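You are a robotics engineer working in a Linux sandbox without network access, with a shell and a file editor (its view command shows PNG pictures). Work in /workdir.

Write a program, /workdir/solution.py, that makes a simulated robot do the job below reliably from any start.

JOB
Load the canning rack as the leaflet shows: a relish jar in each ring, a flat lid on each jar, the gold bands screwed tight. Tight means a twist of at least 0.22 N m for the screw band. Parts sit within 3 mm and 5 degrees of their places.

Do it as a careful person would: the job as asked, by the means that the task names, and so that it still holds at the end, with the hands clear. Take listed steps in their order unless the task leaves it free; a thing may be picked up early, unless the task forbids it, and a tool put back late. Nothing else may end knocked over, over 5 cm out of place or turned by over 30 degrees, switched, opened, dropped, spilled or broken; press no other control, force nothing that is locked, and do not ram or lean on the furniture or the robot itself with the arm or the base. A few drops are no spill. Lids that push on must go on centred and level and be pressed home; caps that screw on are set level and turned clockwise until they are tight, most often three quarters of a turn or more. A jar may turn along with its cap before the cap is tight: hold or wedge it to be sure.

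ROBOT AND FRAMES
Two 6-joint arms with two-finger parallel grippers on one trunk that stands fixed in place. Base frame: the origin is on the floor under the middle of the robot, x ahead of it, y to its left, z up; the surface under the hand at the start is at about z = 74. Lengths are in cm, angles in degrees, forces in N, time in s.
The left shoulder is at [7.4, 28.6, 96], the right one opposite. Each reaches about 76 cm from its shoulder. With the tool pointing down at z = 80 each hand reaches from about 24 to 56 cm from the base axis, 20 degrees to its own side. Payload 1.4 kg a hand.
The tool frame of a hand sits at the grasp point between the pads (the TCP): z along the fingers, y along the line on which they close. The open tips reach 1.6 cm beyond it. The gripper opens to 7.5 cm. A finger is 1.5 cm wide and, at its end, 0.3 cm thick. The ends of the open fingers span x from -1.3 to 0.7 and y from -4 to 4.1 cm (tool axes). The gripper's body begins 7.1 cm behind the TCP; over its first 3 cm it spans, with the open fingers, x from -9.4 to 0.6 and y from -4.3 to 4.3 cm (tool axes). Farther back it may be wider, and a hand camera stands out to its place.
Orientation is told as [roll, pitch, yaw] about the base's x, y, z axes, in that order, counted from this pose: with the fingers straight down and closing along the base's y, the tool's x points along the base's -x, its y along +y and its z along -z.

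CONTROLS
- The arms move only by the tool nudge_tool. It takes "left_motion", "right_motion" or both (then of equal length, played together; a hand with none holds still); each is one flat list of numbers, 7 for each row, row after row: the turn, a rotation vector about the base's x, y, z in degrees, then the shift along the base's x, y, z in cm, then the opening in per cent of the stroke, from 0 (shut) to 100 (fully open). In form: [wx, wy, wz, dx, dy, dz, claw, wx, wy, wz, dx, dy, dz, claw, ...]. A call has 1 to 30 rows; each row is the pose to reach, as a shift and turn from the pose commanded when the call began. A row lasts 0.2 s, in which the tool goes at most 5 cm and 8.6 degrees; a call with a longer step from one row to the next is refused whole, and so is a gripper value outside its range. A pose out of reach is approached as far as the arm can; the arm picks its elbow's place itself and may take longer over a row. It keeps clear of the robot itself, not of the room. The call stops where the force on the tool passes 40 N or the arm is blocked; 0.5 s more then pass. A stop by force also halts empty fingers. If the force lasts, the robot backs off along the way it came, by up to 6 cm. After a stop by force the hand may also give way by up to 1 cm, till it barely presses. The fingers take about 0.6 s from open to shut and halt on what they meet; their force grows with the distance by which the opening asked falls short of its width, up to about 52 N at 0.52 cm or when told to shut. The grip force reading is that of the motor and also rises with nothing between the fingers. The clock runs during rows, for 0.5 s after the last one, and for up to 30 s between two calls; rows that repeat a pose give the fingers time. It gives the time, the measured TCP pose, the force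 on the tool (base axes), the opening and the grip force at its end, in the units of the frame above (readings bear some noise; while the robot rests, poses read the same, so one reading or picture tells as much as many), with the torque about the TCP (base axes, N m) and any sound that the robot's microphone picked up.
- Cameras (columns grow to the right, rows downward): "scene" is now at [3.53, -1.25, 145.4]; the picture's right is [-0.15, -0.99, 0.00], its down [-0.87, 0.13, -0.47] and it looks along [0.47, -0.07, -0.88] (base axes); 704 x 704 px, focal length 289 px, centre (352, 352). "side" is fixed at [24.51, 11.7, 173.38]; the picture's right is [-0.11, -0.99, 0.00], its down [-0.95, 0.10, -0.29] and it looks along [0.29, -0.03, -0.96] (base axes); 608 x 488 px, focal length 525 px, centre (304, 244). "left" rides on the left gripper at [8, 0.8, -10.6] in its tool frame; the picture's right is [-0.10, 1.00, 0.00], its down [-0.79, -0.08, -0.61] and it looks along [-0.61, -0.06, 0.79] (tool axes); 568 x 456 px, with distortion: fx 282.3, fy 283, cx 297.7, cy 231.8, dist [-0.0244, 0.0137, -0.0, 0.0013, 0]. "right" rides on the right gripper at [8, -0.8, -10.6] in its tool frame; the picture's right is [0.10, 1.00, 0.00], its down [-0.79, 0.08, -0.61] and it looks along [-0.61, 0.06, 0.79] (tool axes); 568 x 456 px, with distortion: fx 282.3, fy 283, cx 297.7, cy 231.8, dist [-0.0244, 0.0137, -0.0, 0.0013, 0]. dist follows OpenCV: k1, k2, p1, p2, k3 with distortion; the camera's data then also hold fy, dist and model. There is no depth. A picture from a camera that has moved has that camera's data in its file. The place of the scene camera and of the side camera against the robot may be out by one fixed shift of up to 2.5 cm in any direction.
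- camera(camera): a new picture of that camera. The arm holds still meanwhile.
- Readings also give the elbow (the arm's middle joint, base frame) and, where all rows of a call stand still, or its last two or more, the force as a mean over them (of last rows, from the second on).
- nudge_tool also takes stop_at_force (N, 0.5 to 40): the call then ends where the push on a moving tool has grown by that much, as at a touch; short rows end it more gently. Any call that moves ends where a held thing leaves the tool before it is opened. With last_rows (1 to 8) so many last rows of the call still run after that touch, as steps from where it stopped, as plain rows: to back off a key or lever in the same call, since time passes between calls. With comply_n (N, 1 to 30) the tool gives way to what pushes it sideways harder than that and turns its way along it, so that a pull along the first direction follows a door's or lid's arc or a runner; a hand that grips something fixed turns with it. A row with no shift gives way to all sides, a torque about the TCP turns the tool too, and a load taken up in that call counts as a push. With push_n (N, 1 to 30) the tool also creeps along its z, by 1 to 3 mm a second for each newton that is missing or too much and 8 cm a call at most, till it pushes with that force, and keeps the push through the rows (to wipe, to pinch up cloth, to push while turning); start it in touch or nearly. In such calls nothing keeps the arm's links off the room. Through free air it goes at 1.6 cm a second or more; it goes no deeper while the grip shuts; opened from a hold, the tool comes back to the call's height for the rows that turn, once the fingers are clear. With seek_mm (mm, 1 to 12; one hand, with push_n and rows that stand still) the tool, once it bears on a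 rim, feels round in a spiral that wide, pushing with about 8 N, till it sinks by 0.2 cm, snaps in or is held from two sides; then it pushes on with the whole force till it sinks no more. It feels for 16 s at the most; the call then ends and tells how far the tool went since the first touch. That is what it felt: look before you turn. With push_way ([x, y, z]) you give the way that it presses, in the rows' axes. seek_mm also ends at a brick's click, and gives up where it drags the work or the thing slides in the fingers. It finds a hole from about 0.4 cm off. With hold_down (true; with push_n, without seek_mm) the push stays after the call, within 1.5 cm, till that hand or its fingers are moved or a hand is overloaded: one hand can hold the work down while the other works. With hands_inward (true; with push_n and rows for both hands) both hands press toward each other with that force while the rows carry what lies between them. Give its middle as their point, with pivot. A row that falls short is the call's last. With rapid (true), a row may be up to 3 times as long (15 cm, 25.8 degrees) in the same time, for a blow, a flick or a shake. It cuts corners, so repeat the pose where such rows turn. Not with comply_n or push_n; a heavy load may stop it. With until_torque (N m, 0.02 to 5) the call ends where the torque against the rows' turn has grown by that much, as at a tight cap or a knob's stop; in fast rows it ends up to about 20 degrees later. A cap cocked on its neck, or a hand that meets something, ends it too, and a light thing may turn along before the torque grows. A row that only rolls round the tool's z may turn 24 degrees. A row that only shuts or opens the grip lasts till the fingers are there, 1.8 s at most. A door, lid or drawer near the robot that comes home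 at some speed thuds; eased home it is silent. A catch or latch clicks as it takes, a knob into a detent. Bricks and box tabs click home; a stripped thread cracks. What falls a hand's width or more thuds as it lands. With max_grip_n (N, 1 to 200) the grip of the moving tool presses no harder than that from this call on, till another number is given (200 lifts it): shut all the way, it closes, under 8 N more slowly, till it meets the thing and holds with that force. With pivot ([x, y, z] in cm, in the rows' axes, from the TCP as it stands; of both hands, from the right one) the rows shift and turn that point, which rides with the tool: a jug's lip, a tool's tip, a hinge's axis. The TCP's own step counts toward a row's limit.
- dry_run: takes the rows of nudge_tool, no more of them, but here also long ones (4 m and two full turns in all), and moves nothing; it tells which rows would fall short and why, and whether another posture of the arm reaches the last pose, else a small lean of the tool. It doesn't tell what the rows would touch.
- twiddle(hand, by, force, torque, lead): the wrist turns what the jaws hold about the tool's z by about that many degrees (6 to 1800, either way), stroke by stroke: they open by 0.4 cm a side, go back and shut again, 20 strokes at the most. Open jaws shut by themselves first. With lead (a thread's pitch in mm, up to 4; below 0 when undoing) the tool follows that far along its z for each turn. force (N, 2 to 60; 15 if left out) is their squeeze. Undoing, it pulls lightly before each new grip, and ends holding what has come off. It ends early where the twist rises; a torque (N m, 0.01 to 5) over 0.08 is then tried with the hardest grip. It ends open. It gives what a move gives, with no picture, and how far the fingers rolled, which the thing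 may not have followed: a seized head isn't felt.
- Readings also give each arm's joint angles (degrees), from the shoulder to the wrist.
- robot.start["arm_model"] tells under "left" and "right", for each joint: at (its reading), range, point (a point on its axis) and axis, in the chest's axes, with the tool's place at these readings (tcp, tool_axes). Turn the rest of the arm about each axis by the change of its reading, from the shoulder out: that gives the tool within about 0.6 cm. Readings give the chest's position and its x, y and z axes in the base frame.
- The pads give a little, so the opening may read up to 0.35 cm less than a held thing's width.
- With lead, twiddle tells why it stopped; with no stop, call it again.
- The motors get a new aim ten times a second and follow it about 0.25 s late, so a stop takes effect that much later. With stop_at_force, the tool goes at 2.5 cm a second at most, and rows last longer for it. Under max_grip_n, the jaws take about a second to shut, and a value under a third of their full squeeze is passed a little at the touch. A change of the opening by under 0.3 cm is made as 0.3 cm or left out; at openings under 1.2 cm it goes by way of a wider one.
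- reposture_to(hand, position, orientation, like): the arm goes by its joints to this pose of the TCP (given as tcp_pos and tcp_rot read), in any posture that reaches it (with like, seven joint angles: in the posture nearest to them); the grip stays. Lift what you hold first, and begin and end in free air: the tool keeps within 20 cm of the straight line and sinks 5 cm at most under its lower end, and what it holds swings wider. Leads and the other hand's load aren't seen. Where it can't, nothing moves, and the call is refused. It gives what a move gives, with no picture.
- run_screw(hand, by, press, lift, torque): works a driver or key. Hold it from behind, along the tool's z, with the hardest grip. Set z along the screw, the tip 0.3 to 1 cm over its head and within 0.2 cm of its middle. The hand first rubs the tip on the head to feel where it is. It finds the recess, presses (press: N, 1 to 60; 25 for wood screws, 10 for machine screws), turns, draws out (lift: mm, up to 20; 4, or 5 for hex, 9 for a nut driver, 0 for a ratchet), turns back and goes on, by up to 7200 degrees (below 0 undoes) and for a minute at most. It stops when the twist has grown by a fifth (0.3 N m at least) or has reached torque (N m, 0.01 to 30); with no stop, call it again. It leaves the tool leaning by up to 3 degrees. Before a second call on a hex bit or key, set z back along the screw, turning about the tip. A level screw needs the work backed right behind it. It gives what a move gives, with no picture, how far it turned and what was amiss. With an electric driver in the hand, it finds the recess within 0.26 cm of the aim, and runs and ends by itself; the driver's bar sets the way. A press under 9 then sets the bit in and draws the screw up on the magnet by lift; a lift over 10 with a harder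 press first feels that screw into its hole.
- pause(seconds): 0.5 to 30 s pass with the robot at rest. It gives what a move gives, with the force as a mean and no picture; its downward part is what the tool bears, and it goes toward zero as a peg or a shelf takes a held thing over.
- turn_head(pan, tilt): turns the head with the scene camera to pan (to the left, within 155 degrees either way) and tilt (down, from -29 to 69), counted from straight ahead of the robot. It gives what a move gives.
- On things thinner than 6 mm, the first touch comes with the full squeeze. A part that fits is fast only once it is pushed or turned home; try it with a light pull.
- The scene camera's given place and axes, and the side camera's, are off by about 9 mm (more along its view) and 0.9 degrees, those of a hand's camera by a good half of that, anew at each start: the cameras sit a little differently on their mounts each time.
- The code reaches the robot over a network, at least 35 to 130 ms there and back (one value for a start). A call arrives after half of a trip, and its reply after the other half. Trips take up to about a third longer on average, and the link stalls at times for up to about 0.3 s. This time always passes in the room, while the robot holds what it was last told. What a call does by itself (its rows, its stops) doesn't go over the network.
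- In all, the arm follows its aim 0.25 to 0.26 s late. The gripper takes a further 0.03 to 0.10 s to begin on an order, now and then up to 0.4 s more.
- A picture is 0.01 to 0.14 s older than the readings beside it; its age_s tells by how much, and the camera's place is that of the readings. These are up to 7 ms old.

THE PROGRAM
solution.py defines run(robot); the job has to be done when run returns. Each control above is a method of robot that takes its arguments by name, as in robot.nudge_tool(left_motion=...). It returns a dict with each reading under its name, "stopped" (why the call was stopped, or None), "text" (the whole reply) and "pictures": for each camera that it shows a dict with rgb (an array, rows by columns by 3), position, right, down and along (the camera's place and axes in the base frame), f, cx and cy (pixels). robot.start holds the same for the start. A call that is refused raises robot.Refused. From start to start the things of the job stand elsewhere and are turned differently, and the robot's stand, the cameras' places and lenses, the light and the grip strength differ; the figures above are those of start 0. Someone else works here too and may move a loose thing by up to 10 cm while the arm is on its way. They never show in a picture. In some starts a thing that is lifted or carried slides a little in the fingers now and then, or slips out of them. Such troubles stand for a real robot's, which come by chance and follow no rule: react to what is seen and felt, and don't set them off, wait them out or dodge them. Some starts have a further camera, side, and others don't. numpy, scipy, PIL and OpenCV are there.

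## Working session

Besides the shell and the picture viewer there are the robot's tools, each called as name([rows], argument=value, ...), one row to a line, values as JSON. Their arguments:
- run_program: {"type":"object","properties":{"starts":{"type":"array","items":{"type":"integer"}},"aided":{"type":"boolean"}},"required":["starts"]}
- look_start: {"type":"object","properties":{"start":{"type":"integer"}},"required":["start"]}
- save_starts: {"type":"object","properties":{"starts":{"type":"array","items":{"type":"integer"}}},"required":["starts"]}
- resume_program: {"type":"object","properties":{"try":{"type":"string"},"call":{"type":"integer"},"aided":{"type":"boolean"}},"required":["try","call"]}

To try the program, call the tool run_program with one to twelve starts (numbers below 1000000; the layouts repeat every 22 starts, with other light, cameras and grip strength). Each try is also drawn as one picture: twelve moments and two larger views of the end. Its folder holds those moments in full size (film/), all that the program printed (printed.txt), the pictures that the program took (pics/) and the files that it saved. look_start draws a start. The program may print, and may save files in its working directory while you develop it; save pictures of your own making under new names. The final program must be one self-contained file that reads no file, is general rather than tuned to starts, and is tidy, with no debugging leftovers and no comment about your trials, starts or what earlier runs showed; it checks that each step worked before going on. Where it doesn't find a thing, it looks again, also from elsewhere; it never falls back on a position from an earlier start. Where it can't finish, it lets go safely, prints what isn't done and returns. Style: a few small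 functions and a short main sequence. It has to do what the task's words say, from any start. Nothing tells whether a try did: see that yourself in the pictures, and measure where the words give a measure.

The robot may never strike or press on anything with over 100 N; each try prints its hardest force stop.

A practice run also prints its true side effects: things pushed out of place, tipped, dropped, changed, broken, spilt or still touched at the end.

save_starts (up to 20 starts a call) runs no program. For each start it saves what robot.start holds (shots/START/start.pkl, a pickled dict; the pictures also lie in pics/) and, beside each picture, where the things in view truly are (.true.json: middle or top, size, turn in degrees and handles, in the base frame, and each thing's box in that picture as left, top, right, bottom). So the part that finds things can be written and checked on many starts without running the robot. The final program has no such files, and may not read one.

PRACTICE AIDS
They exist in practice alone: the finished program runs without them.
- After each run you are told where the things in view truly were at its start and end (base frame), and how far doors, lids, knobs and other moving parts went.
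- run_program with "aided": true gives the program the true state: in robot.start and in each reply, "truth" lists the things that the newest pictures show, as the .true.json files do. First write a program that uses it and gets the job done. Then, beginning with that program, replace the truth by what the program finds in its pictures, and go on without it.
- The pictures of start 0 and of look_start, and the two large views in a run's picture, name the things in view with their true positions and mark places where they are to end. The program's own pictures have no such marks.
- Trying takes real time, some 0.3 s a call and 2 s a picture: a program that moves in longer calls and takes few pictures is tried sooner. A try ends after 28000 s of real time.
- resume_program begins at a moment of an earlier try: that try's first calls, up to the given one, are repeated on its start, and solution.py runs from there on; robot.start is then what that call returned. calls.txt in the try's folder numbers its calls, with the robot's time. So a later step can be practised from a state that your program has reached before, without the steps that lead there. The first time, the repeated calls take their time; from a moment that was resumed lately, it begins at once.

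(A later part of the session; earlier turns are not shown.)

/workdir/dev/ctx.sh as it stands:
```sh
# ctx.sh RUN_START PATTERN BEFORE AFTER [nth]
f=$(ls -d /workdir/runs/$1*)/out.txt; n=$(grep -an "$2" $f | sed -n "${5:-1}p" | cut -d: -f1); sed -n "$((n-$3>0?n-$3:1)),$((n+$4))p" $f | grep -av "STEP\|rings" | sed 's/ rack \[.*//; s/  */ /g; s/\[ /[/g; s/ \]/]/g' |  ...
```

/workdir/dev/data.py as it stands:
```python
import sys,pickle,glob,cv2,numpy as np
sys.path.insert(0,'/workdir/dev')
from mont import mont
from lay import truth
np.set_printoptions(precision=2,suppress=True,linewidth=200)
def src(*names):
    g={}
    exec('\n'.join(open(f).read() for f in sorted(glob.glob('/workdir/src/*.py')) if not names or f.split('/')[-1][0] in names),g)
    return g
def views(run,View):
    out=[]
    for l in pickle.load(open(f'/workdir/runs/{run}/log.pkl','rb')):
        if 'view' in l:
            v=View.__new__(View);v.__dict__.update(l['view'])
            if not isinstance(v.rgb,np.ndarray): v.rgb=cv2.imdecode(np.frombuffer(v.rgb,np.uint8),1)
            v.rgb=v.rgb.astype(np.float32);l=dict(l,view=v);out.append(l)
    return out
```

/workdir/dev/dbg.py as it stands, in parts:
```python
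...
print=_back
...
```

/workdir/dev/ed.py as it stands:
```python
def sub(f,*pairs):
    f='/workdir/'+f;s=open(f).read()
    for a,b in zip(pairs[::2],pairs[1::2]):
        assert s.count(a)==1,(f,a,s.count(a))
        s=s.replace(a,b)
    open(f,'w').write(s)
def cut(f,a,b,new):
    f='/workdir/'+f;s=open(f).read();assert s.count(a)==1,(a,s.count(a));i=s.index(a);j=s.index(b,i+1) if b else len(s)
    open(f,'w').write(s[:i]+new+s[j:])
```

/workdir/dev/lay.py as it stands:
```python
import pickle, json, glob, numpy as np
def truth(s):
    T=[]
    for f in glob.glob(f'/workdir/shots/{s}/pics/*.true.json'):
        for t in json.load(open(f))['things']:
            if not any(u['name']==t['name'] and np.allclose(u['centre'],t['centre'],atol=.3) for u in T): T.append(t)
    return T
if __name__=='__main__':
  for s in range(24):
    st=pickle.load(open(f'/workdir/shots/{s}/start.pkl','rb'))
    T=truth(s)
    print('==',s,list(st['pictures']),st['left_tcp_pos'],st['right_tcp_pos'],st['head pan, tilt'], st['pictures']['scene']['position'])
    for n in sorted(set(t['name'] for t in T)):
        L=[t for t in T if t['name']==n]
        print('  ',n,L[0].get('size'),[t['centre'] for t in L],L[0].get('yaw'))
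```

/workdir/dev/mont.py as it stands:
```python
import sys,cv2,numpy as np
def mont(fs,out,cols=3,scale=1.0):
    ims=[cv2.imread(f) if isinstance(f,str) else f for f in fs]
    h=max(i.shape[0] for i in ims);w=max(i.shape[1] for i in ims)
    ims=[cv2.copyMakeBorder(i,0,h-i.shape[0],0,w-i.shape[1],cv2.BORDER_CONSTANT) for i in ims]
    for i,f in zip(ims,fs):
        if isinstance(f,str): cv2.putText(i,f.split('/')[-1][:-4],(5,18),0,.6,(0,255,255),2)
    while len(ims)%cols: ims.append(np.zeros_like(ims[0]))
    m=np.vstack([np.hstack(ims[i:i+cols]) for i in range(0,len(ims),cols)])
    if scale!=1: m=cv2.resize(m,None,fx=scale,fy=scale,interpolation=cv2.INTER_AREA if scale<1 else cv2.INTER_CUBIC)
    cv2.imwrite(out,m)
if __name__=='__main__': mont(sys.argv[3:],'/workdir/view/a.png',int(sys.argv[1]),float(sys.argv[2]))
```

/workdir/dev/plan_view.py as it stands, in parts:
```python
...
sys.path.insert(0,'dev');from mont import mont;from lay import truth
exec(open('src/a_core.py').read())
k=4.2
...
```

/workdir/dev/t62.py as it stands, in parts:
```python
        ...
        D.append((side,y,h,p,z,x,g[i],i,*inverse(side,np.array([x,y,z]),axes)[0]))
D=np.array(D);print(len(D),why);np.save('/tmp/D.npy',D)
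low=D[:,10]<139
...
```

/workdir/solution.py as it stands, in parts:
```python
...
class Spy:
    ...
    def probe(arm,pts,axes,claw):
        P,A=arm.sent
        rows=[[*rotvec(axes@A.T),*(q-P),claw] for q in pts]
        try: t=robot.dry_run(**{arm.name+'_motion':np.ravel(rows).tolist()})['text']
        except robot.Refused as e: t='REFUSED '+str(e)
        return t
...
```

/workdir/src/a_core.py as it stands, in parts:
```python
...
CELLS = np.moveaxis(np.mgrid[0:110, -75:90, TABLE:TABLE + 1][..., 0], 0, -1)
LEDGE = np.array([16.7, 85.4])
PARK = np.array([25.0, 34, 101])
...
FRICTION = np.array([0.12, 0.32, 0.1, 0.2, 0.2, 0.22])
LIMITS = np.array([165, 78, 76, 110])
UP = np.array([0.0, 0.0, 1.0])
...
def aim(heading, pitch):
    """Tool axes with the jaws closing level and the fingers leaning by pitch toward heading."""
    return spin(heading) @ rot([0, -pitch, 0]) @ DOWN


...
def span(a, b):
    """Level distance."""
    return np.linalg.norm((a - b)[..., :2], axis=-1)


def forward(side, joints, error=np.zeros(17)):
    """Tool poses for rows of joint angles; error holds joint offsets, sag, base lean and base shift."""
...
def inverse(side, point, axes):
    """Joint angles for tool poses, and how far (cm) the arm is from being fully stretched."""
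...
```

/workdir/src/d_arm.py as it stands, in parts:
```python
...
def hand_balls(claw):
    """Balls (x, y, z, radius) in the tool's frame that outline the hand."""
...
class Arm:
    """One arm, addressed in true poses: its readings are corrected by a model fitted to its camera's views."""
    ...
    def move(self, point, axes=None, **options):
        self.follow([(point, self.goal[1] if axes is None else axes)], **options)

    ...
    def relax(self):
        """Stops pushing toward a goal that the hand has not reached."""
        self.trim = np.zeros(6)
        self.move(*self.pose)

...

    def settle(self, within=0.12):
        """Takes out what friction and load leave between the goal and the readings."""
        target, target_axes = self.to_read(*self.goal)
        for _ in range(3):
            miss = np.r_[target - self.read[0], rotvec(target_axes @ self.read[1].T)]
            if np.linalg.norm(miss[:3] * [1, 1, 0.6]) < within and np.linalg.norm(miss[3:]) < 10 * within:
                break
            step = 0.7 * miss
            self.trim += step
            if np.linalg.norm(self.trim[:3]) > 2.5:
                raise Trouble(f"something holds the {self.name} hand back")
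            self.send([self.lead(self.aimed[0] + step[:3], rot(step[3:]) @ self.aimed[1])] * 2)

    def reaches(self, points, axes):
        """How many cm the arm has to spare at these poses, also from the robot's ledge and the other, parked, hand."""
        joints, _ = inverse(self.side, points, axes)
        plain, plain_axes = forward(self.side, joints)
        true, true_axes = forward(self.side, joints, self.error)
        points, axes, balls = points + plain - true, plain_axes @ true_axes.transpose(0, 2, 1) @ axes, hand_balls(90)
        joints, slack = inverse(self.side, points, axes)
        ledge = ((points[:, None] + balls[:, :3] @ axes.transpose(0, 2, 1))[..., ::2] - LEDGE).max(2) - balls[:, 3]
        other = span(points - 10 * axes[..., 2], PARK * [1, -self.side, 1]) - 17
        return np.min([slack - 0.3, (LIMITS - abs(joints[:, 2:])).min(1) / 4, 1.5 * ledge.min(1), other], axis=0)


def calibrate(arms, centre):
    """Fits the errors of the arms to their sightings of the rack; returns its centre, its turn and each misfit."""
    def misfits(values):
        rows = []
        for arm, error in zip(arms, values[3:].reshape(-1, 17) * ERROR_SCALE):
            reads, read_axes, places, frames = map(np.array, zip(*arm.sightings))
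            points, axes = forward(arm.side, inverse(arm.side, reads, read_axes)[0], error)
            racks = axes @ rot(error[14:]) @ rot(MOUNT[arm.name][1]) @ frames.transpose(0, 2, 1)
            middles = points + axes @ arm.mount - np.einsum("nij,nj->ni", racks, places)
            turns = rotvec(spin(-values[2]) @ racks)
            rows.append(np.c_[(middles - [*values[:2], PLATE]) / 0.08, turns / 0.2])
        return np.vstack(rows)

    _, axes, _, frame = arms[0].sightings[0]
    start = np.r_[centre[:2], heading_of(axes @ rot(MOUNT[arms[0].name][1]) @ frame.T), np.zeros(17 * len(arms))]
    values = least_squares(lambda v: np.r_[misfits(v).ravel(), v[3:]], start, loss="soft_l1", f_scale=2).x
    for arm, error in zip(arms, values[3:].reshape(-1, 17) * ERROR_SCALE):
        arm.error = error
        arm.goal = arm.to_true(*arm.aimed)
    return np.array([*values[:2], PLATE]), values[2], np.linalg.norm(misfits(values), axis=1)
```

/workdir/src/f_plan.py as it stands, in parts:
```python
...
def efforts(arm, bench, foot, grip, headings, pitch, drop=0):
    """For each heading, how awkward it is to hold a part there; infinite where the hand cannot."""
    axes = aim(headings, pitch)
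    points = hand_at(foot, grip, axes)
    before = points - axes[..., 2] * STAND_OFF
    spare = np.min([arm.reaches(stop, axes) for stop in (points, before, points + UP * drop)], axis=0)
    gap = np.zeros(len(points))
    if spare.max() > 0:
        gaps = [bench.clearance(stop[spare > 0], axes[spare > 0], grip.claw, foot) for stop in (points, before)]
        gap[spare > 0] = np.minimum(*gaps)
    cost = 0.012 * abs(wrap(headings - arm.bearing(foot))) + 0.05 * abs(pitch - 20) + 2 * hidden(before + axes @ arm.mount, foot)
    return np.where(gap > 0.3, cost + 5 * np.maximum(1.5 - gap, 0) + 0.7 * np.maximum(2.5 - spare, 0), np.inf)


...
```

```bash
cd /workdir/dev; cat > t63.py <<'E'
from data import *
globals().update(src())
D=np.load('/tmp/D.npy')
E=D[D[:,6]>.7];B=hand_balls(84)
out=[]
for e in E:
    side,y,h,p,z,x=e[:6];axes=aim(h,p);P=np.array([x,y,z]);C=P+B[:,:3]@axes.T;S=np.array([6,30*side,96])
    d=span(C,S)-B[:,3];w=P+axes@[-4.4,0,-16.63]
    out.append((d.min(),span(w,S),np.linalg.norm(w-S),(C[:,0]-B[:,3]).min(),y*side,e[10],z))
O=np.array(out);print(len(O))
print(np.percentile(O,[0,5,25,50,75,95,100],axis=0))
print(O[O[:,0]>8.5].round(1))
s=D[:,6]<=.7
print(np.percentile(D[s,6],[0,5,25,50,75,90,95,99,100]))
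s&=D[:,6]>.4
print(np.c_[D[s,:7],B[D[s,7].astype(int)]][:20])
E
python3 t63.py
```

```text
135
[[ -2.93   4.63   9.05 -10.24 -11.53  82.4   77.31]
 [  1.65   7.69  13.35  -4.64   6.26 129.67  80.63]
 [  4.51  11.67  16.62   5.88  21.91 138.34  88.25]
 [  5.7   13.49  18.64   8.61  28.8  145.22  90.86]
 [  6.98  16.89  20.49  10.14  36.74 151.53  94.33]
 [ 14.95  22.4   24.06  12.35  42.94 161.33  97.43]
 [ 35.34  39.54  41.93  17.13  50.5  169.07  99.53]]
[[ 28.7  33.7  34.6  -3.9  -6.1 113.   89.1]
 [ 26.8  31.9  33.6  -2.   -1.6 109.6  89.6]
 [ 27.9  32.3  33.4  -7.   -3.7 112.1  91.2]
 [ 18.8  25.5  28.1  -6.9  -3.4 136.2  96.3]
 [ 35.3  39.5  41.9 -10.2 -11.5  82.4  98.5]
 [ 22.2  27.1  30.6  -7.9  -1.7 122.1  98.8]
 [ 13.3  18.6  18.7  17.1  15.7 159.2  77.7]
 [ 12.2  18.2  18.6  17.   21.2 149.6  79.2]
 [ 24.6  29.6  31.3  -7.1  -3.8 122.6  92.8]]
[-8.46 -2.38 -0.61 -0.02  0.21  0.39  0.46  0.57  0.69]
[[   1.     -4.24 -123.38   20.     78.78   24.      0.41   -7.74   -4.85   -4.66   -0.  ]
 [  -1.    -13.22  -66.7     0.     81.07   21.7     0.44    0.68   -4.67   -3.9     0.  ]
 [   1.      2.27  -77.89    4.     79.09   22.4     0.42    0.7    -5.15   -6.6     0.  ]
 [   1.     25.58  -87.33   35.     78.9    22.5     0.45    0.7    -5.15   -6.6     0.  ]
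 [  -1.    -35.97  -84.17   30.     79.57   22.7     0.48    0.7    -5.15   -6.6     0.  ]
 [  -1.    -33.67  100.97    4.     76.4    23.8     0.5    -8.6     5.15   -6.6    -0.  ]
 [  -1.     11.42   94.56   63.     81.93   21.9     0.56    0.7     5.15   -6.6     0.  ]
 [  -1.     -7.38   11.88   14.     87.54   17.      0.53    0.65    3.15    1.5     0.  ]
 [   1.     22.31  -79.11   14.     79.78   22.5     0.42    0.69   -5.08   -5.7     0.  ]
 [  -1.    -22.54   86.92   35.     81.23   22.5     0.52    0.69    5.08   -5.7     0.  ]
 [   1.     21.46    7.82    8.     79.16   19.4     0.4     0.7     5.15   -6.6     0.  ]
 [   1.    -11.15 -110.1    20.     77.55   24.      0.49   -8.6    -4.92   -5.     -0.  ]
 [   1.     20.8    85.54   14.     79.63   22.4     0.46    0.7     5.15   -6.6     0.  ]
 [  -1.    -25.03  109.74   14.     78.41   24.4     0.66   -8.6     4.92   -5.     -0.  ]
 [   1.     30.96   -4.53    0.     76.12   20.7     0.52    8.8     0.    -11.7     1.9 ]
 [   1.     20.2     3.23   25.     80.87   23.7     0.46    8.8     0.    -11.7     1.9 ]
 [  -1.    -17.38   91.93   20.     76.79   22.5     0.49   -8.6     5.1    -5.8    -0.  ]
 [  -1.    -38.2    62.85    0.     80.25   21.8     0.45    0.69    4.88   -4.8     0.  ]
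 [  -1.     -8.97   95.67   20.     77.57   22.8     0.57   -8.6     5.1    -5.8    -0.  ]
 [   1.     44.81   36.6    30.     82.13   22.4     0.54    0.69    4.88   -4.8     0.  ]]
```

```bash
cd /workdir; grep -a "SLIDE\|TIGHTEN\|   lag\|sight\|TROUBLE" runs/039_start62/out.txt | tail -14 | cut -c1-160; echo; grep -a "SLIDE\|TIGHTEN\|   lag\|TROUBLE" runs/039_start65/out.txt | tail -32 | cut -c1-160; cat dev/t57.py
```

```text
565    sight#85 True err [-0.21  0.31 -0.08] 0.2
566 TIGHTEN 0 l p61 h-84 c8.9 r p53 h96 c0.0
568    sight#86 True err [-0.2   0.35 -0.07] 0.2
605 TROUBLE the work makes no headway @ ['work']
609    sight#89 True err [-0.21  0.32 -0.06] 0.2
609 TROUBLE the work makes no headway @ ['work']
616    sight#90 True err [-0.18  0.33 -0.1 ] 0.2
616 TROUBLE the work makes no headway @ ['work']
623    sight#91 True err [-0.21  0.33 -0.09] 0.2
623 TROUBLE the work makes no headway @ ['work']
630    sight#92 True err [-0.21  0.32 -0.08] 0.2
630 TROUBLE the work makes no headway @ ['work']
637    sight#93 True err [-0.2   0.33 -0.06] 0.2
637 TROUBLE the work makes no headway @ ['work']

396 TIGHTEN 0 l p61 h-72 c9.5 r p53 h108 c0.0
434 TIGHTEN 3 r p61 h96 c9.8 l p53 h276 c0.0
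469 SLIDE l p20 h261 c-25.0 0 [30.73 18.65 74.73] -9 -> [34.   17.   74.73] 6
478    lag [-2.05 -0.18 -0.08] None {'speed': 3, 'rest': 2}
480 TROUBLE something holds the left hand back @ ['work', 'tighten_next', 'slide_rack', 'settle']
487 TIGHTEN 2 r p61 h90 c9.5 l p53 h270 c0.0
529 SLIDE l p20 h274 c-15.2 0 [32.38 17.48 74.74] 4 -> [34.   17.   74.74] 4
540    lag [-1.49  0.41  0.01] None {'speed': 3, 'rest': 2}
549 SLIDE l p20 h274 c-15.2 0 [32.46 17.44 74.8 ] 4 -> [34.  17.  74.8] 4
557    lag [-1.48  0.41 -0.13] None {'speed': 3, 'rest': 2}
566 SLIDE l p20 h274 c-15.2 0 [32.49 17.43 74.79] 4 -> [34.   17.   74.79] 4
584 SLIDE l p20 h274 c-15.2 0 [32.5  17.43 74.8 ] 4 -> [34.  17.  74.8] 4
601 SLIDE l p20 h274 c-15.2 0 [32.52 17.45 74.79] 4 -> [34.   17.   74.79] 4
620 SLIDE l p20 h274 c-15.2 0 [32.52 17.44 74.77] 4 -> [34.   17.   74.77] 4
637 SLIDE l p20 h274 c-15.2 0 [32.54 17.45 74.8 ] 4 -> [34.  17.  74.8] 4
656 SLIDE l p20 h274 c-15.2 0 [32.55 17.42 74.82] 4 -> [34.   17.   74.82] 4
677 TROUBLE the work makes no headway @ ['work']
681 TROUBLE the work makes no headway @ ['work']
688 TROUBLE the work makes no headway @ ['work']
695 TROUBLE the work makes no headway @ ['work']
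702 TROUBLE the work makes no headway @ ['work']
from data import *
import sim
G=src();globals().update(G)
sim.Bench=Bench;sim.View=View;sim.Arm=Arm
for s in range(22):
    arms,b=sim.setup(s);b.held=[3]*4;b.pegs=[f for f in b.loose['lid']];b.loose={k:[] for k in KINDS}
    o=''
    for i in range(4):
        h,t=way_to_tighten(arms,b,i);o+=f' | {b.ring(i)[:2].round(0)} c{h.cost:.1f} {h.arm.name[0]}{h.pitch} h{h.heading}'
    print(s,o)
```

```bash
cd /workdir/dev; cat > t64.py <<'E'
from data import *
import re,sys
for f in sorted(sum([glob.glob(f'/workdir/runs/{r}_start*/out.txt') for r in sys.argv[1:]],[])):
    L=open(f,errors='ignore').read().split('\n');V=None
    for i,l in enumerate(L):
        if ' SLIDE ' in l:
            n=[float(x) for x in re.findall(r'-?\d+\.?\d*',l.split('[',1)[1])]
            if V is None: V=[(d['call'],d.get('rack')) for d in pickle.load(open(f.replace('out.txt','log.pkl'),'rb'))]
            s=[k for k in range(i,min(i+25,len(L))) if 'sight#' in L[k] and 'True' in L[k]]
            lag=[x.split('lag')[1][:22] for x in L[i:i+10] if '   lag' in x][:1]
            if len(s)<2: continue
            idx=int(re.search(r'#(\d+)',L[s[1]])[1])+1
            r=[v[1] for v in V[idx:] if v[1]]
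            if r: print(f.split('/')[-2],l.split()[2:5],'move',np.subtract(n[4:6],n[:2]).round(1),n[7]-n[3],'miss',(r[0][0][:2]-n[4:6]).round(1),round(r[0][1]-n[7]),r[0][2][:2],lag)
E
python3 t64.py 036 037 039
```

```text
036_start44 ['r', 'p10', 'h311'] move [-10.3   1.3] -15.0 miss [ 1.  -0.6] 0 [1, 1] [' [ 2.65 -0.02 -0.27] N']
036_start49 ['r', 'p20', 'h308'] move [-5.9 -1.5] 30.0 miss [ 1.3 -0.4] -2 [1, 1] [' [ 1.57  0.48 -0.17] N']
036_start49 ['l', 'p20', 'h336'] move [-1.3  0.4] 15.0 miss [ 0.4 -0.3] 0 [4, 4] []
036_start51 ['l', 'p0', 'h358'] move [-0.8 -2.8] -119.0 miss [-1.  -0.3] 2 [np.int64(3), 3] []
036_start51 ['l', 'p20', 'h421'] move [ 0.8 -0.5] -33.0 miss [0.1 0.6] 2 [np.int64(3), 3] []
036_start51 ['l', 'p0', 'h30'] move [-0.1 -0.3] 87.0 miss [-0.6  0.2] -5 [np.int64(3), 3] []
036_start51 ['l', 'p20', 'h292'] move [ 0.5 -0.4] 68.0 miss [ 0.3 -0.3] -3 [np.int64(3), 3] []
036_start51 ['l', 'p20', 'h357'] move [-0.3  0.2] -60.0 miss [ 0.2 -0.2] 3 [np.int64(3), 4] []
036_start52 ['l', 'p20', 'h315'] move [-1.8 -0.5] 15.0 miss [1.2 0. ] -6 [3, 4] []
036_start52 ['l', 'p20', 'h324'] move [-1.2 -0. ] 15.0 miss [-0.  -0.2] -1 [3, 4] []
036_start52 ['l', 'p20', 'h340'] move [ 1.7 -0.2] -25.0 miss [-0.5  0.8] 5 [4, 4] []
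036_start54 ['r', 'p20', 'h306'] move [-4.  -2.5] 60.0 miss [ 1.6 -0. ] -5 [1, 1] []
036_start54 ['r', 'p20', 'h361'] move [-1.6  0. ] 5.0 miss [ 1.5 -0. ] -4 [1, 1] []
036_start54 ['r', 'p20', 'h362'] move [-1.5  0. ] 4.0 miss [ 1.6 -0. ] -4 [1, 1] []
036_start54 ['r', 'p20', 'h362'] move [-1.6  0. ] 4.0 miss [ 1.6 -0.1] -4 [1, 1] []
036_start54 ['r', 'p20', 'h362'] move [-1.6  0.1] 4.0 miss [ 1.4 -0.1] -3 [1, 1] []
036_start54 ['l', 'p20', 'h363'] move [-5.5  4.6] 0.0 miss [ 0.7 -0.2] 3 [4, 4] [' [ 0.32  1.72 -0.35] N']
036_start54 ['r', 'p20', 'h366'] move [ 7.2 -1.3] -60.0 miss [-1.7  0.9] 3 [4, 4] [' [ 0.23  1.68 -0.48] N']
036_start55 ['r', 'p20', 'h321'] move [-2.6 -0.9] 15.0 miss [ 1.  -0.2] -2 [1, 1] []
036_start55 ['l', 'p20', 'h334'] move [-0.9  0.2] 15.0 miss [ 0.  -0.1] -1 [4, 4] []
036_start55 ['r', 'p20', 'h348'] move [2.6 1. ] -27.0 miss [-1.1  0.1] 2 [4, 4] []
037_start49 ['r', 'p20', 'h308'] move [-4.  -1.4] 45.0 miss [1.3 0.1] -2 [1, 1] []
037_start49 ['r', 'p20', 'h351'] move [-1.3 -0. ] 15.0 miss [ 1.2 -0.1] -6 [1, 1] []
037_start49 ['r', 'p20', 'h360'] move [-1.1  0.1] 6.0 miss [ 1.1 -0.1] -6 [1, 1] []
037_start49 ['r', 'p20', 'h360'] move [-1.1  0.1] 6.0 miss [ 1.1 -0.1] -5 [1, 1] []
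037_start51 ['l', 'p0', 'h352'] move [ 0.7 -0.3] -111.0 miss [-0.9 -0.2] 4 [3, 3] []
037_start51 ['l', 'p20', 'h425'] move [1.2 0.1] -43.0 miss [-0.1  0.4] 2 [3, 3] []
037_start51 ['l', 'p0', 'h24'] move [ 1.4 -1.5] 95.0 miss [-1.1  0.4] -5 [3, 3] []
037_start51 ['l', 'p20', 'h294'] move [ 1.9 -1.3] 60.0 miss [-0.2 -0.2] -1 [3, 3] []
037_start51 ['l', 'p20', 'h354'] move [0.3 0.2] -60.0 miss [-0.5  1. ] 4 [3, 4] []
037_start51 ['l', 'p20', 'h298'] move [ 0.6 -0.9] 150.0 miss [-0.5 -1. ] -5 [3, 4] []
037_start51 ['l', 'p20', 'h443'] move [-0.8  4.2] -85.0 miss [ 0.3 -0.1] 3 [4, 4] []
037_start52 ['l', 'p20', 'h315'] move [-1.8 -0.2] 15.0 miss [ 1.2 -0. ] -6 [3, 4] []
037_start52 ['l', 'p20', 'h324'] move [-1.2  0. ] 15.0 miss [-0. -0.] -1 [3, 4] []
039_start58 ['l', 'p20', 'h360'] move [-1.9 -1.1] 0.0 miss [2.2 0.3] 8 [4, 4] []
039_start58 ['l', 'p20', 'h368'] move [-2.2 -0.3] -8.0 miss [2.7 0.1] 12 [4, 4] []
039_start58 ['l', 'p20', 'h372'] move [-2.7 -0.1] -12.0 miss [ 3. -0.] 13 [4, 4] []
039_start58 ['l', 'p20', 'h373'] move [-3.  0.] -13.0 miss [ 3.3 -0.2] 14 [4, 4] []
039_start58 ['l', 'p20', 'h374'] move [-3.3  0.2] -14.0 miss [ 2.8 -0.1] 10 [4, 4] []
039_start58 ['l', 'p20', 'h370'] move [-2.8  0.1] -10.0 miss [ 3.4 -0.3] 14 [4, 4] []
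039_start58 ['r', 'p20', 'h374'] move [-1.4 -1.7] 0.0 miss [0.6 0.7] -1 [4, 4] [' [ 0.98  1.4  -0.13] N']
039_start60 ['l', 'p20', 'h390'] move [-8.   8.3] 0.0 miss [ 0.2 -0.4] 1 [1, 1] [' [ 1.21 -1.11 -0.21] N']
039_start60 ['r', 'p20', 'h391'] move [-0.2 -1.6] -15.0 miss [-0.4  0.7] 1 [4, 4] []
039_start60 ['l', 'p20', 'h377'] move [ 8.5 -6.6] 13.0 miss [-4.   2.8] -4 [4, 4] [' [-3.2   2.7  -0.03] N']
039_start61 ['l', 'p20', 'h315'] move [-0.2  0.1] 15.0 miss [ 0.2 -0.2] -2 [3, 4] []
039_start61 ['l', 'p20', 'h327'] move [-2.1  0.5] 15.0 miss [ 0.6 -0.1] 1 [3, 4] []
039_start61 ['l', 'p20', 'h343'] move [ 1.7 -0. ] -28.0 miss [0.  0.1] 3 [4, 4] []
039_start62 ['l', 'p20', 'h364'] move [-7.3 -6.2] 0.0 miss [1.  0.4] 3 [3, 4] [' [ 1.03  1.4  -0.16] N']
039_start64 ['l', 'p20', 'h315'] move [-5.4  2.3] -45.0 miss [0.8 0.6] 1 [1, 1] []
039_start65 ['l', 'p20', 'h261'] move [ 3.3 -1.6] 15.0 miss [-1.5  0.4] -2 [4, 3] [' [-2.05 -0.18 -0.08] N']
039_start65 ['l', 'p20', 'h274'] move [ 1.6 -0.5] 0.0 miss [-1.5  0.4] 0 [4, 3] [' [-1.49  0.41  0.01] N']
039_start65 ['l', 'p20', 'h274'] move [ 1.5 -0.4] 0.0 miss [-1.5  0.4] 0 [4, 3] [' [-1.48  0.41 -0.13] N']
039_start65 ['l', 'p20', 'h274'] move [ 1.5 -0.4] 0.0 miss [-1.5  0.4] 0 [4, 3] []
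039_start65 ['l', 'p20', 'h274'] move [ 1.5 -0.4] 0.0 miss [-1.5  0.4] 0 [4, 3] []
039_start65 ['l', 'p20', 'h274'] move [ 1.5 -0.4] 0.0 miss [-1.5  0.4] 0 [4, 3] []
039_start65 ['l', 'p20', 'h274'] move [ 1.5 -0.4] 0.0 miss [-1.5  0.4] 0 [4, 3] []
039_start65 ['l', 'p20', 'h274'] move [ 1.5 -0.4] 0.0 miss [-1.4  0.4] 0 [4, 3] []
039_start65 ['l', 'p20', 'h274'] move [ 1.5 -0.4] 0.0 miss [-1.4  0.4] 0 [4, 3] []
```

```bash
cd /workdir; for s in 58 60 61; do grep -a "CENTRE\|centred\|END" runs/039_start$s/out.txt | sed 's/ y-*[0-9]* t[0-9]*//g; s/ lid .*//; s/  */ /g' | cut -c1-110; echo; done
```

```text
701 CENTRE 0 [-0.15 0.17 0. ] jar [ 0.07 -0.18 0. ]
712 centred jar [-0.07 -0.18 0. ]
712 CENTRE 1 [-0.22 0.11 0. ] jar [ 0.18 -0.07 0. ]
724 centred jar [-0.22 -0.17 0. ]
724 CENTRE 2 [-0.25 -0.07 0. ] jar [ 0.27 -0.02 0. ]
736 centred jar [-0.13 -0.32 0. ]
736 CENTRE 3 [0.22 0.05 0. ] jar [-0.08 -0.13 0. ]
747 centred jar [ 0.02 -0.23 0. ]
749 CENTRE 0 [0.05 0.24 0. ] jar [-0.07 -0.18 0. ]
764 centred jar [-0.07 -0.18 0. ]
764 CENTRE 1 [0.2 0.24 0. ] jar [-0.22 -0.07 0. ]
775 centred jar [-0.32 -0.07 0. ]
775 CENTRE 2 [0.11 0.2 0. ] jar [-0.13 -0.22 0. ]
789 centred jar [-0.03 -0.32 0. ]
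791 CENTRE 0 [0.02 0.26 0. ] jar [-0.07 -0.18 0. ]
802 centred jar [-0.17 -0.08 0. ]
802 CENTRE 1 [0.24 0.2 0. ] jar [-0.32 -0.07 0. ]
816 centred jar [-0.22 -0.17 0. ]
816 CENTRE 2 [0. 0.25 0. ] jar [-0.03 -0.32 0. ]
827 centred jar [-0.03 -0.32 0. ]
829 CENTRE 0 [0.11 0.22 0. ] jar [-0.17 -0.18 0. ]
840 centred jar [-0.27 -0.08 0. ]
840 CENTRE 1 [0.19 0.26 0. ] jar [-0.22 -0.17 0. ]
851 centred jar [-0.32 -0.17 0. ]
851 CENTRE 2 [0.01 0.25 0. ] jar [-0.03 -0.32 0. ]
864 centred jar [-0.03 -0.32 0. ]
866 END 0 4 jar [-0.27 -0.08 0. ]
866 END 1 4 jar [-0.32 -0.17 0. ]
866 END 2 4 jar [-0.03 -0.32 0. ]
866 END 3 4 jar [ 0.02 -0.23 0. ]

679 CENTRE 0 [0.25 0.05 0. ] jar [-0.27 0.01 0. ]
691 centred jar [-0.07 0.01 0. ]
691 CENTRE 1 [0.2 0.16 0. ] jar [-0.21 -0.17 0. ]
704 centred jar [-0.21 -0.07 0. ]
704 CENTRE 2 [ 0.2 -0.03 0. ] jar [-0.13 -0.01 0. ]
714 centred jar [ 0.07 -0.11 0. ]
714 CENTRE 3 [0.25 0.12 0. ] jar [-0.19 -0.13 0. ]
729 centred jar [-0.09 -0.23 0. ]
732 CENTRE 3 [0.1 0.2 0. ] jar [-0.09 -0.23 0. ]
744 centred jar [-0.09 -0.13 0. ]
749 END 0 4 jar [-0.07 0.01 0. ]
749 END 1 4 jar [-0.21 -0.07 0. ]
749 END 2 4 jar [ 0.07 -0.11 0. ]
749 END 3 4 jar [-0.09 -0.13 0. ]

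658 CENTRE 0 [ 0.24 -0.1 0. ] jar [-0.25 0.15 0. ]
669 centred jar [-0.05 0.05 0. ]
669 CENTRE 1 [-0.03 0.27 0. ] jar [ 0.05 -0.25 0. ]
680 centred jar [-0.25 -0.05 0. ]
680 CENTRE 2 [-0.18 0.16 0. ] jar [ 0.35 -0.15 0. ]
692 centred jar [0.05 0.05 0. ]
695 CENTRE 1 [0.28 0.04 0. ] jar [-0.25 -0.05 0. ]
706 centred jar [-0.25 0.05 0. ]
706 CENTRE 3 [-0.05 0.18 0. ] jar [ 0.05 -0.05 0. ]
717 centred jar [0.05 0.05 0. ]
719 CENTRE 1 [ 0.24 -0.01 0. ] jar [-0.25 0.05 0. ]
727 centred jar [-0.25 -0.05 0. ]
729 CENTRE 1 [0.26 0.05 0. ] jar [-0.25 -0.05 0. ]
737 centred jar [-0.25 -0.05 0. ]
739 END 0 4 jar [-0.05 0.05 0. ]
739 END 1 4 jar [-0.25 -0.05 0. ]
739 END 2 4 jar [0.05 0.05 0. ]
739 END 3 4 jar [0.05 0.05 0. ]
```

```bash
cd /workdir; grep -a "!!" runs/0[23]*_start*/out.txt | grep -av "out of reach\|leant" | sed 's/runs.//; s/.out.txt//' | cut -c1-170 | grep -av "stops so far" | head -40; for r in runs/03[5-9]*; do echo -n "${r#runs/} "; done
```

```text
026_start7:468    !! stopped in row 23 (left hand): the held thing left the tool; the commanded pose is now the measured one stopped in row 23 (left hand): the held thing
027_start0:454    !! None the right tool went since the first touch: [0.11, 0.35, -0.29]
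028_start7:474    !! stopped in row 7 (left hand): the held thing left the tool; the commanded pose is now the measured one stopped in row 7 (left hand): the held thing l
029_start47:    if n=='nudge_tool' and (r['stopped'] or extra): log('   !!',r['stopped'],*extra)
031_start51:188    !! stopped in row 6 (left hand): the held thing left the tool; the commanded pose is now the measured one stopped in row 6 (left hand): the held thing 
031_start51:341    !! stopped in row 7 (left hand): the held thing left the tool; the commanded pose is now the measured one stopped in row 7 (left hand): the held thing 
032_start55:46    !! stopped in row 6 (left hand): the held thing left the tool; the commanded pose is now the measured one stopped in row 6 (left hand): the held thing l
036_start48:513    !! stopped in row 5 (left hand): the held thing left the tool; the commanded pose is now the measured one stopped in row 5 (left hand): the held thing 
036_start48:589    !! stopped in row 4 (left hand): the held thing left the tool; the commanded pose is now the measured one stopped in row 4 (left hand): the held thing 
036_start49:766    !! stopped in row 6 (right hand): the held thing left the tool; the commanded pose is now the measured one stopped in row 6 (right hand): the held thin
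036_start49:806    !! stopped in row 5 (right hand): the held thing left the tool; the commanded pose is now the measured one stopped in row 5 (right hand): the held thin
036_start50:110    !! stopped in row 5 (left hand): the held thing left the tool; the commanded pose is now the measured one stopped in row 5 (left hand): the held thing 
036_start50:129    !! stopped in row 6 (left hand): the held thing left the tool; the commanded pose is now the measured one stopped in row 6 (left hand): the held thing 
036_start51:688    !! stopped in row 7 (right hand): the held thing left the tool; the commanded pose is now the measured one stopped in row 7 (right hand): the held thin
036_start52:643    !! stopped in row 7 (right hand): the held thing left the tool; the commanded pose is now the measured one stopped in row 7 (right hand): the held thin
036_start53:511    !! stopped in row 7 (right hand): the held thing left the tool; the commanded pose is now the measured one stopped in row 7 (right hand): the held thin
036_start54:695    !! stopped in row 7 (left hand): the held thing left the tool; the commanded pose is now the measured one stopped in row 7 (left hand): the held thing 
037_start44:58    !! stopped in row 11 (left hand): the held thing left the tool; the commanded pose is now the measured one stopped in row 11 (left hand): the held thing
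037_start44:376    !! stopped in row 6 (left hand): the held thing left the tool; the commanded pose is now the measured one stopped in row 6 (left hand): the held thing 
035_start44 036_start44 036_start45 036_start46 036_start48 036_start49 036_start50 036_start51 036_start52 036_start53 036_start54 036_start55 036_start57 037_start44 037_start45 037_start46 037_start48 037_start49 037_start51 037_start52 037_start57 038_start48 039_start58 039_start59 039_start60 039_start61 039_start62 039_start63 039_start64 039_start65 
```

```bash
cd /workdir; for f in runs/03[1-9]*_start*/out.txt; do grep -a -A1 "!! stopped in row.*left the tool" $f | grep -a TROUBLE | sed "s/.*@//; s/'//g" | while read l; do echo "$(basename $(dirname $f)) $l"; done; done | cut -c1-140; sh dev/ctx.sh 037_start44 "left the tool" 3 14 1; sh dev/ctx.sh 031_start51 "left the tool" 3 8 1;  sh dev/ctx.sh 031_start51 "left the tool" 3 8 2
```

```text
031_start51 [work, load_next, seat_jar, bring_over, travel, follow, send]
031_start51 [work, load_next, seat_lid, bring_over, travel, follow, send]
032_start55 [work, seat_jar, bring_over, travel, follow, send]
036_start48 [work, tighten_next, tighten, swing, follow, send]
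036_start48 [work, tighten_next, tighten, shut, jaws, send]
036_start49 [work, tighten_next, tighten, swing, follow, send]
036_start49 [work, tighten_next, tighten, swing, follow, send]
036_start50 [work, load_next, set_down, travel, follow, send]
036_start50 [work, load_next, set_down, travel, follow, send]
036_start51 [work, tighten_next, tighten, swing, follow, send]
036_start52 [work, tighten_next, tighten, swing, follow, send]
036_start53 [work, tighten_next, tighten, swing, follow, send]
036_start54 [work, tighten_next, tighten, swing, follow, send]
037_start44 [work, load_next, seat_jar, bring_over, travel, follow, send]
037_start44 [work, load_next, set_down, travel, follow, send]
51 plan l p30 h-10 c0.5 -> l p30 h-24 c4.6
53 fit#17 jar moved [-0.06 0.25 -0.05] s0.59 err [0.67 -0.43 -0.06] t0
56 shut w5.82 trim[0.14 -0.03 0.11]
58 !! stopped in row 11 (left hand): the held thing left the tool; the commanded pose is now the measured one stopped in row 11 (left hand): the held 
58 TROUBLE the left arm stopped: stopped in row 11 (left hand): the held thing left the tool; the commanded pose is now the measured one @ ['work', 'l
65 sight#18 True err [0.37 -0.65 -0.02] -1.3
69 note#20 j(77,12)1.0 j(67,25)1.2 j(56,13)1.2 l(31,-6)1.6 l(38,-12)2.4 l(32,-18)1.4 l(25,-13)1.5 b(34,-27)1.3 b(43,-33)1.1 b(56,-31)1.0 b(49,-18)1.1 
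69 RECOVERED [0, 0, 0, 1]
69 NEXT jar [56.3 13.35 74.] l p30 h-28 c0.6 ring 0
72 note#21 j(67,25)1.2 [3, 4, 4]
72 NEXT jar [66.55 24.9 74.01] l p35 h-5 c0.8 ring 0
75 note#22 j(67,25)1.1 [2, 4, 4]
75 plan l p35 h-4 c0.8 -> l p35 h-24 c4.8
77 fit#23 jar moved [-0.03 0.02 -0.09] s0.57 err [0.83 -0.6 -0.09] t0
82 shut w5.82 trim[-0.06 0.03 0.1]
178 plan l p25 h-0 c1.0 -> l p25 h-1 c4.0
180 fit#39 jar moved [-0.15 0.1 0.07] s0.53 err [1.76 -1.56 0.08] t0
186 shut w5.78 trim[-0.1 0.11 -0.1]
188 !! stopped in row 6 (left hand): the held thing left the tool; the commanded pose is now the measured one stopped in row 6 (left hand): the held t
188 TROUBLE the left arm stopped: stopped in row 6 (left hand): the held thing left the tool; the commanded pose is now the measured one @ ['work', 'l
195 sight#40 True err [2.17 -1.04 -0.03] -2.0
199 note#42 j(54,22)2.2 l(26,7)2.3 l(27,16)2.5 l(34,6)2.1 l(35,14)2.3 b(47,1)1.7 b(45,12)2.0 b(57,31)2.5 b(60,1)1.6 [1, 4, 4]
199 RECOVERED [1, 1, 0, 1]
199 NEXT jar [54. 22.23 74.] l p20 h-9 c0.0 ring 2
202 note#43 j(54,22)2.4 b(57,31)2.8 b(45,12)2.0 [1, 4, 4]
180 fit#39 jar moved [-0.15 0.1 0.07] s0.53 err [1.76 -1.56 0.08] t0
186 shut w5.78 trim[-0.1 0.11 -0.1]
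188 !! stopped in row 6 (left hand): the held thing left the tool; the commanded pose is now the measured one stopped in row 6 (left hand): the held t
188 TROUBLE the left arm stopped: stopped in row 6 (left hand): the held thing left the tool; the commanded pose is now the measured one @ ['work', 'l
195 sight#40 True err [2.17 -1.04 -0.03] -2.0
199 note#42 j(54,22)2.2 l(26,7)2.3 l(27,16)2.5 l(34,6)2.1 l(35,14)2.3 b(47,1)1.7 b(45,12)2.0 b(57,31)2.5 b(60,1)1.6 [1, 4, 4]
199 RECOVERED [1, 1, 0, 1]
199 NEXT jar [54. 22.23 74.] l p20 h-9 c0.0 ring 2
202 note#43 j(54,22)2.4 b(57,31)2.8 b(45,12)2.0 [1, 4, 4]
202 plan l p20 h-9 c0.0 -> l p20 h-1 c3.6
```

```bash
cd /workdir/dev; cp ../solution.py /tmp/old.py; cp -r ../src /workdir/dev/src039; python3 - <<'E'
from ed import *
sub('src/a_core.py','LEDGE = np.array([16.7, 85.4])','LEDGE = np.array([17.5, 86.2])','LIMITS = np.array([165, 78, 76, 110])','LIMITS = np.array([155, 78, 76, 110])')
cut('src/d_arm.py','    def reaches(self, points, axes):','def calibrate(','''    def reaches(self, points, axes, claw=100):
        """How many cm the arm has to spare at these poses, also from the robot's body and the other, parked, hand."""
        joints, _ = inverse(self.side, points, axes)
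        plain, plain_axes = forward(self.side, joints)
        true, true_axes = forward(self.side, joints, self.error)
        points, axes, balls = points + plain - true, plain_axes @ true_axes.transpose(0, 2, 1) @ axes, hand_balls(claw)
        joints, slack = inverse(self.side, points, axes)
        centres = points[:, None] + balls[:, :3] @ axes.transpose(0, 2, 1)
        body = np.minimum((centres[..., ::2] - LEDGE).max(2), span(centres, self.shoulder) - 8.5) - balls[:, 3]
        other = span(points - 10 * axes[..., 2], PARK * [1, -self.side, 1]) - 17
        return np.min([slack - 0.3, (LIMITS - abs(joints[:, 2:])).min(1) / 4, 2 * body.min(1), other], axis=0)


''')
sub('src/d_arm.py','''        self.trim = np.zeros(6)
        self.move(*self.pose)''','''        self.aimed, self.trim = self.sent, np.zeros(6)
        self.move(*self.pose)''','def settle(self, within=0.12):','def settle(self, within=0.12, most=2.5):','if np.linalg.norm(self.trim[:3]) > 2.5:','if np.linalg.norm(self.trim[:3]) > most:')
sub('src/f_plan.py','arm.reaches(stop, axes) for stop','arm.reaches(stop, axes, grip.claw) for stop')
E
cat > t65.py <<'E'
from data import *
import re
globals().update(src())
class Rob: pass
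r=Rob();r.start=pickle.load(open('/workdir/shots/0/start.pkl','rb'));A={1:Arm(r,'left'),-1:Arm(r,'right')}
R=pickle.load(open('/workdir/runs/041_start59/probe.pkl','rb'))
bad=[];lost=[]
for side,y,h,p,z,xs,t in R:
    m=re.search(r"\(row (\d+): ([^;]*); short by ([\d.]+) cm",t)
    if m and int(m[1])>3:
        x=xs[int(m[1])-1]+min(float(m[3]),1)-.05
        s=A[side].reaches(np.array([[x,y,z]]),aim(h,p)[None],84)[0]
        if s>-.3: bad.append((m[2][:12],np.array([side,y,h,p,z,x,s]),inverse(side,np.array([x,y,z]),aim(h,p))[0].round()))
print(len(bad))
for b in bad[:20]: print(*b)
E
python3 t65.py; timeout 560 python3 sim.py 15 19 6 5 17 0 12 16 | cut -c1-330
```

```text
7
the arm woul [  1.    -6.1  -16.3   45.    89.06  13.35   2.67] [-92.  15. 113.  38.  43.  70.]
the arm woul [ 1.   -1.62  1.59 25.   89.57 12.75  3.48] [-83.  12. 110.  56.  25.  84.]
the arm woul [ 1.   -3.68 -7.75 55.   91.23 13.95  5.27] [-95.  15. 112.  50.  55.  86.]
the arm woul [  1.    -3.43 -39.85  63.    96.28  11.95   4.72] [-99. -12. 136.  10.  50.  37.]
the arm woul [-1.   11.53 10.87 63.   98.5  12.75  2.89] [ 98.  27.  82.  66. -63. -85.]
the arm woul [-1.    1.68 22.38 63.   98.75 13.95  4.05] [ 98.  -6. 122.  38. -60. -61.]
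the arm woul [  1.    -3.77 -23.02  55.    92.84  12.65   6.02] [-97.   3. 123.  32.  52.  63.]
== 15 [4, 4, 4]
   jar l p30 h-19 c0.5 > c4.3 | l p35 h-20 c0.8 > c4.7 | RELAY l p58 h-2 c2.4 [73.5 15.6]->[57. 18.] | l p20 h-13 c0.0 > c3.5 | RELAY lN p68 h-28 c7.5 [71.3 -5.4]->[54.  9.] | l p30 h-24 c0.5 > c4.3 | 
   lid r p20 h-4 c0.5 > c5.7 s105 | l p20 h-94 c1.1 > c4.2 s140 | r p20 h86 c2.3 > c3.9 s170 | r p0 h-2 c5.4 > c6.2 s180 | 
   band r p25 h4 c0.2 > c4.8 s125 | r p20 h-14 c0.0 > c4.3 s135 | r p20 h-12 c0.0 > c3.9 s170 | r p20 h-9 c0.1 > c3.9 s175 | 
== 19 [4, 4, 4]
   jar l p35 h-18 c0.8 > c4.8 | l p40 h-24 c1.0 > c5.1 | l p40 h52 c1.7 > c5.1 | RELAY l p58 h7 c2.1 [71.5 14.8]->[57. 15.] | l p35 h-16 c0.8 > c4.7 | 
   lid r p30 h79 c1.4 > c6.1 s95 | l p25 h-102 c1.4 > c4.8 s130 | r p14 h78 c2.9 > c4.5 s135 | RELAY r p0 h-17 c5.3 [ 20.4 -16.6]->[33.  6.] | r p20 h53 c0.0 > c3.9 s165 | 
   band r p30 h49 c0.5 > c5.8 s105 | r p25 h-18 c0.2 > c5.3 s110 | r p20 h7 c0.0 > c3.9 s160 | r p20 h-16 c0.0 > c3.9 s170 | 
== 6 [4, 4, 4]
   jar l p30 h-17 c0.5 > c4.3 | l p30 h35 c1.0 > c4.3 | r p45 h19 c2.9 > c5.3 | RELAY lN p68 h-17 c6.4 [75.1  9. ]->[57. 18.] | l p20 h-13 c0.0 > c3.5 | 
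   lid l p40 h-92 c1.7 > c6.3 s105 | r p20 h86 c1.5 > c4.3 s135 | l p40 h-91 c1.9 > c5.1 s155 | RELAY r p0 h-2 c6.5 [ 18.5 -16.2]->[33.  6.] | r p20 h53 c0.0 > c3.9 s165 | 
   band r p35 h7 c0.8 > c6.3 s100 | r p20 h-23 c0.0 > c4.1 s145 | r p30 h-83 c1.8 > c5.2 s120 | r p30 h44 c3.4 > c4.4 s170 | 
== 5 [4, 4, 4]
   jar r p40 h48 c1.0 > c5.1 | l p35 h-12 c0.9 > c4.7 | l p45 h49 c3.3 > c5.3 | RELAY lN p68 h-14 c6.4 [76. 12.]->[57. 15.] | l p20 h-16 c0.0 > c3.5 | 
   lid [l p20 h-52 c-65.6 [55.1 -1.9] -> [50. -3.],-45] l p40 h-88 c1.4 > c6.3 s105 | r p30 h88 c1.3 > c5.2 s120 | l p25 h-88 c1.4 > c4.5 s145 | RELAY r p0 h-0 c5.5 [ 20.5 -12.9]->[ 42. -18.] | r p20 h18 c0.0 > c3.9 s160 | 
   band l p40 h-44 c1.0 > c6.3 s105 | r p25 h-21 c0.2 > c5.4 s105 | r p25 h6 c0.2 > c4.8 s125 | r p25 h-17 c0.4 > c4.2 s165 | 
== 17 [4, 4, 4]
   jar l p30 h-8 c0.5 > c4.3 | l p25 h-15 c0.9 > c3.9 | l p45 h48 c1.9 > c5.3 | RELAY l p58 h-32 c5.9 [72.1  3.7]->[57. 18.] | l p20 h-13 c0.0 > c3.5 | 
   lid l p40 h-88 c1.4 > c6.3 s105 | r p20 h94 c1.0 > c4.3 s135 | l p20 h-88 c0.4 > c4.1 s145 | RELAY r p0 h-3 c5.8 [ 18.9 -10.2]->[30.  9.] | l p20 h-51 c0.1 > c4.0 s155 | 
   band l p35 h-61 c0.8 > c6.4 s95 | r p20 h12 c0.0 > c4.2 s140 | r p35 h4 c0.8 > c6.4 s95 | r p20 h-25 c0.2 > c4.0 s155 | 
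== 0 [4, 4, 4]
   jar l p45 h-9 c1.2 > c6.0 | l p25 h-35 c0.2 > c4.5 | l p40 h-4 c1.0 > c5.3 | RELAY lN p68 h-13 c6.5 [76.9 13. ]->[57. 18.] | l p20 h-13 c0.0 > c3.5 | 
   lid [r p20 h-48 c-55.5 [57.5  0.4] -> [48.  1.],15] l p35 h-64 c3.5 > c6.2 s100 | r p20 h96 c0.9 > c4.7 s120 | l p20 h-83 c0.7 > c4.0 s155 | l p20 h-87 c1.6 > c4.0 s155 | 
   band r p40 h16 c1.0 > c6.8 s95 | r p20 h-6 c0.0 > c4.4 s130 | r p35 h-2 c0.8 > c5.8 s110 | r p20 h-35 c0.5 > c3.9 s160 | 
== 12 [4, 4, 4]
   jar l p20 h1 c0.0 > c3.5 | l p20 h-10 c0.0 > c3.5 | l p45 h55 c1.9 > c5.3 | NO HAND CAN GET AT A JAR
   lid l p25 h-87 c0.9 > c4.7 s130 | r p20 h93 c0.9 > c4.3 s135 | l p20 h-87 c0.7 > c3.9 s170 | l p4 h-1 c5.8 > c6.1 s180 | 
   band l p25 h-54 c0.4 > c4.7 s130 | r p20 h70 c0.7 > c4.2 s140 | r p40 h27 c1.4 > c5.9 s120 | r p20 h-54 c0.8 > c3.9 s160 | 
== 16 [4, 4, 4]
   jar l p45 h-20 c1.4 > c6.1 | l p30 h58 c1.2 > c4.3 | RELAY lN p68 h1 c7.3 [78.7 18.8]->[57. 21.] | l p40 h-10 c1.0 > c5.1 | RELAY lN p68 h-18 c7.3 [76.6  7.7]->[57. 18.] | l p20 h-13 c0.0 > c3.5 | 
   lid [l p20 h391 c-55.7 [55.6 -2.4] -> [48.  1.],0] r p35 h83 c2.0 > c6.4 s95 | l p20 h-85 c1.6 > c4.4 s135 | r p20 h90 c1.2 > c4.1 s145 | l p20 h-87 c2.5 > c3.9 s160 | 
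   band r p35 h4 c0.8 > c6.4 s100 | l p35 h-53 c1.3 > c4.9 s155 | r p20 h-16 c0.0 > c4.0 s155 | r p20 h7 c0.0 > c4.1 s145 | 
```

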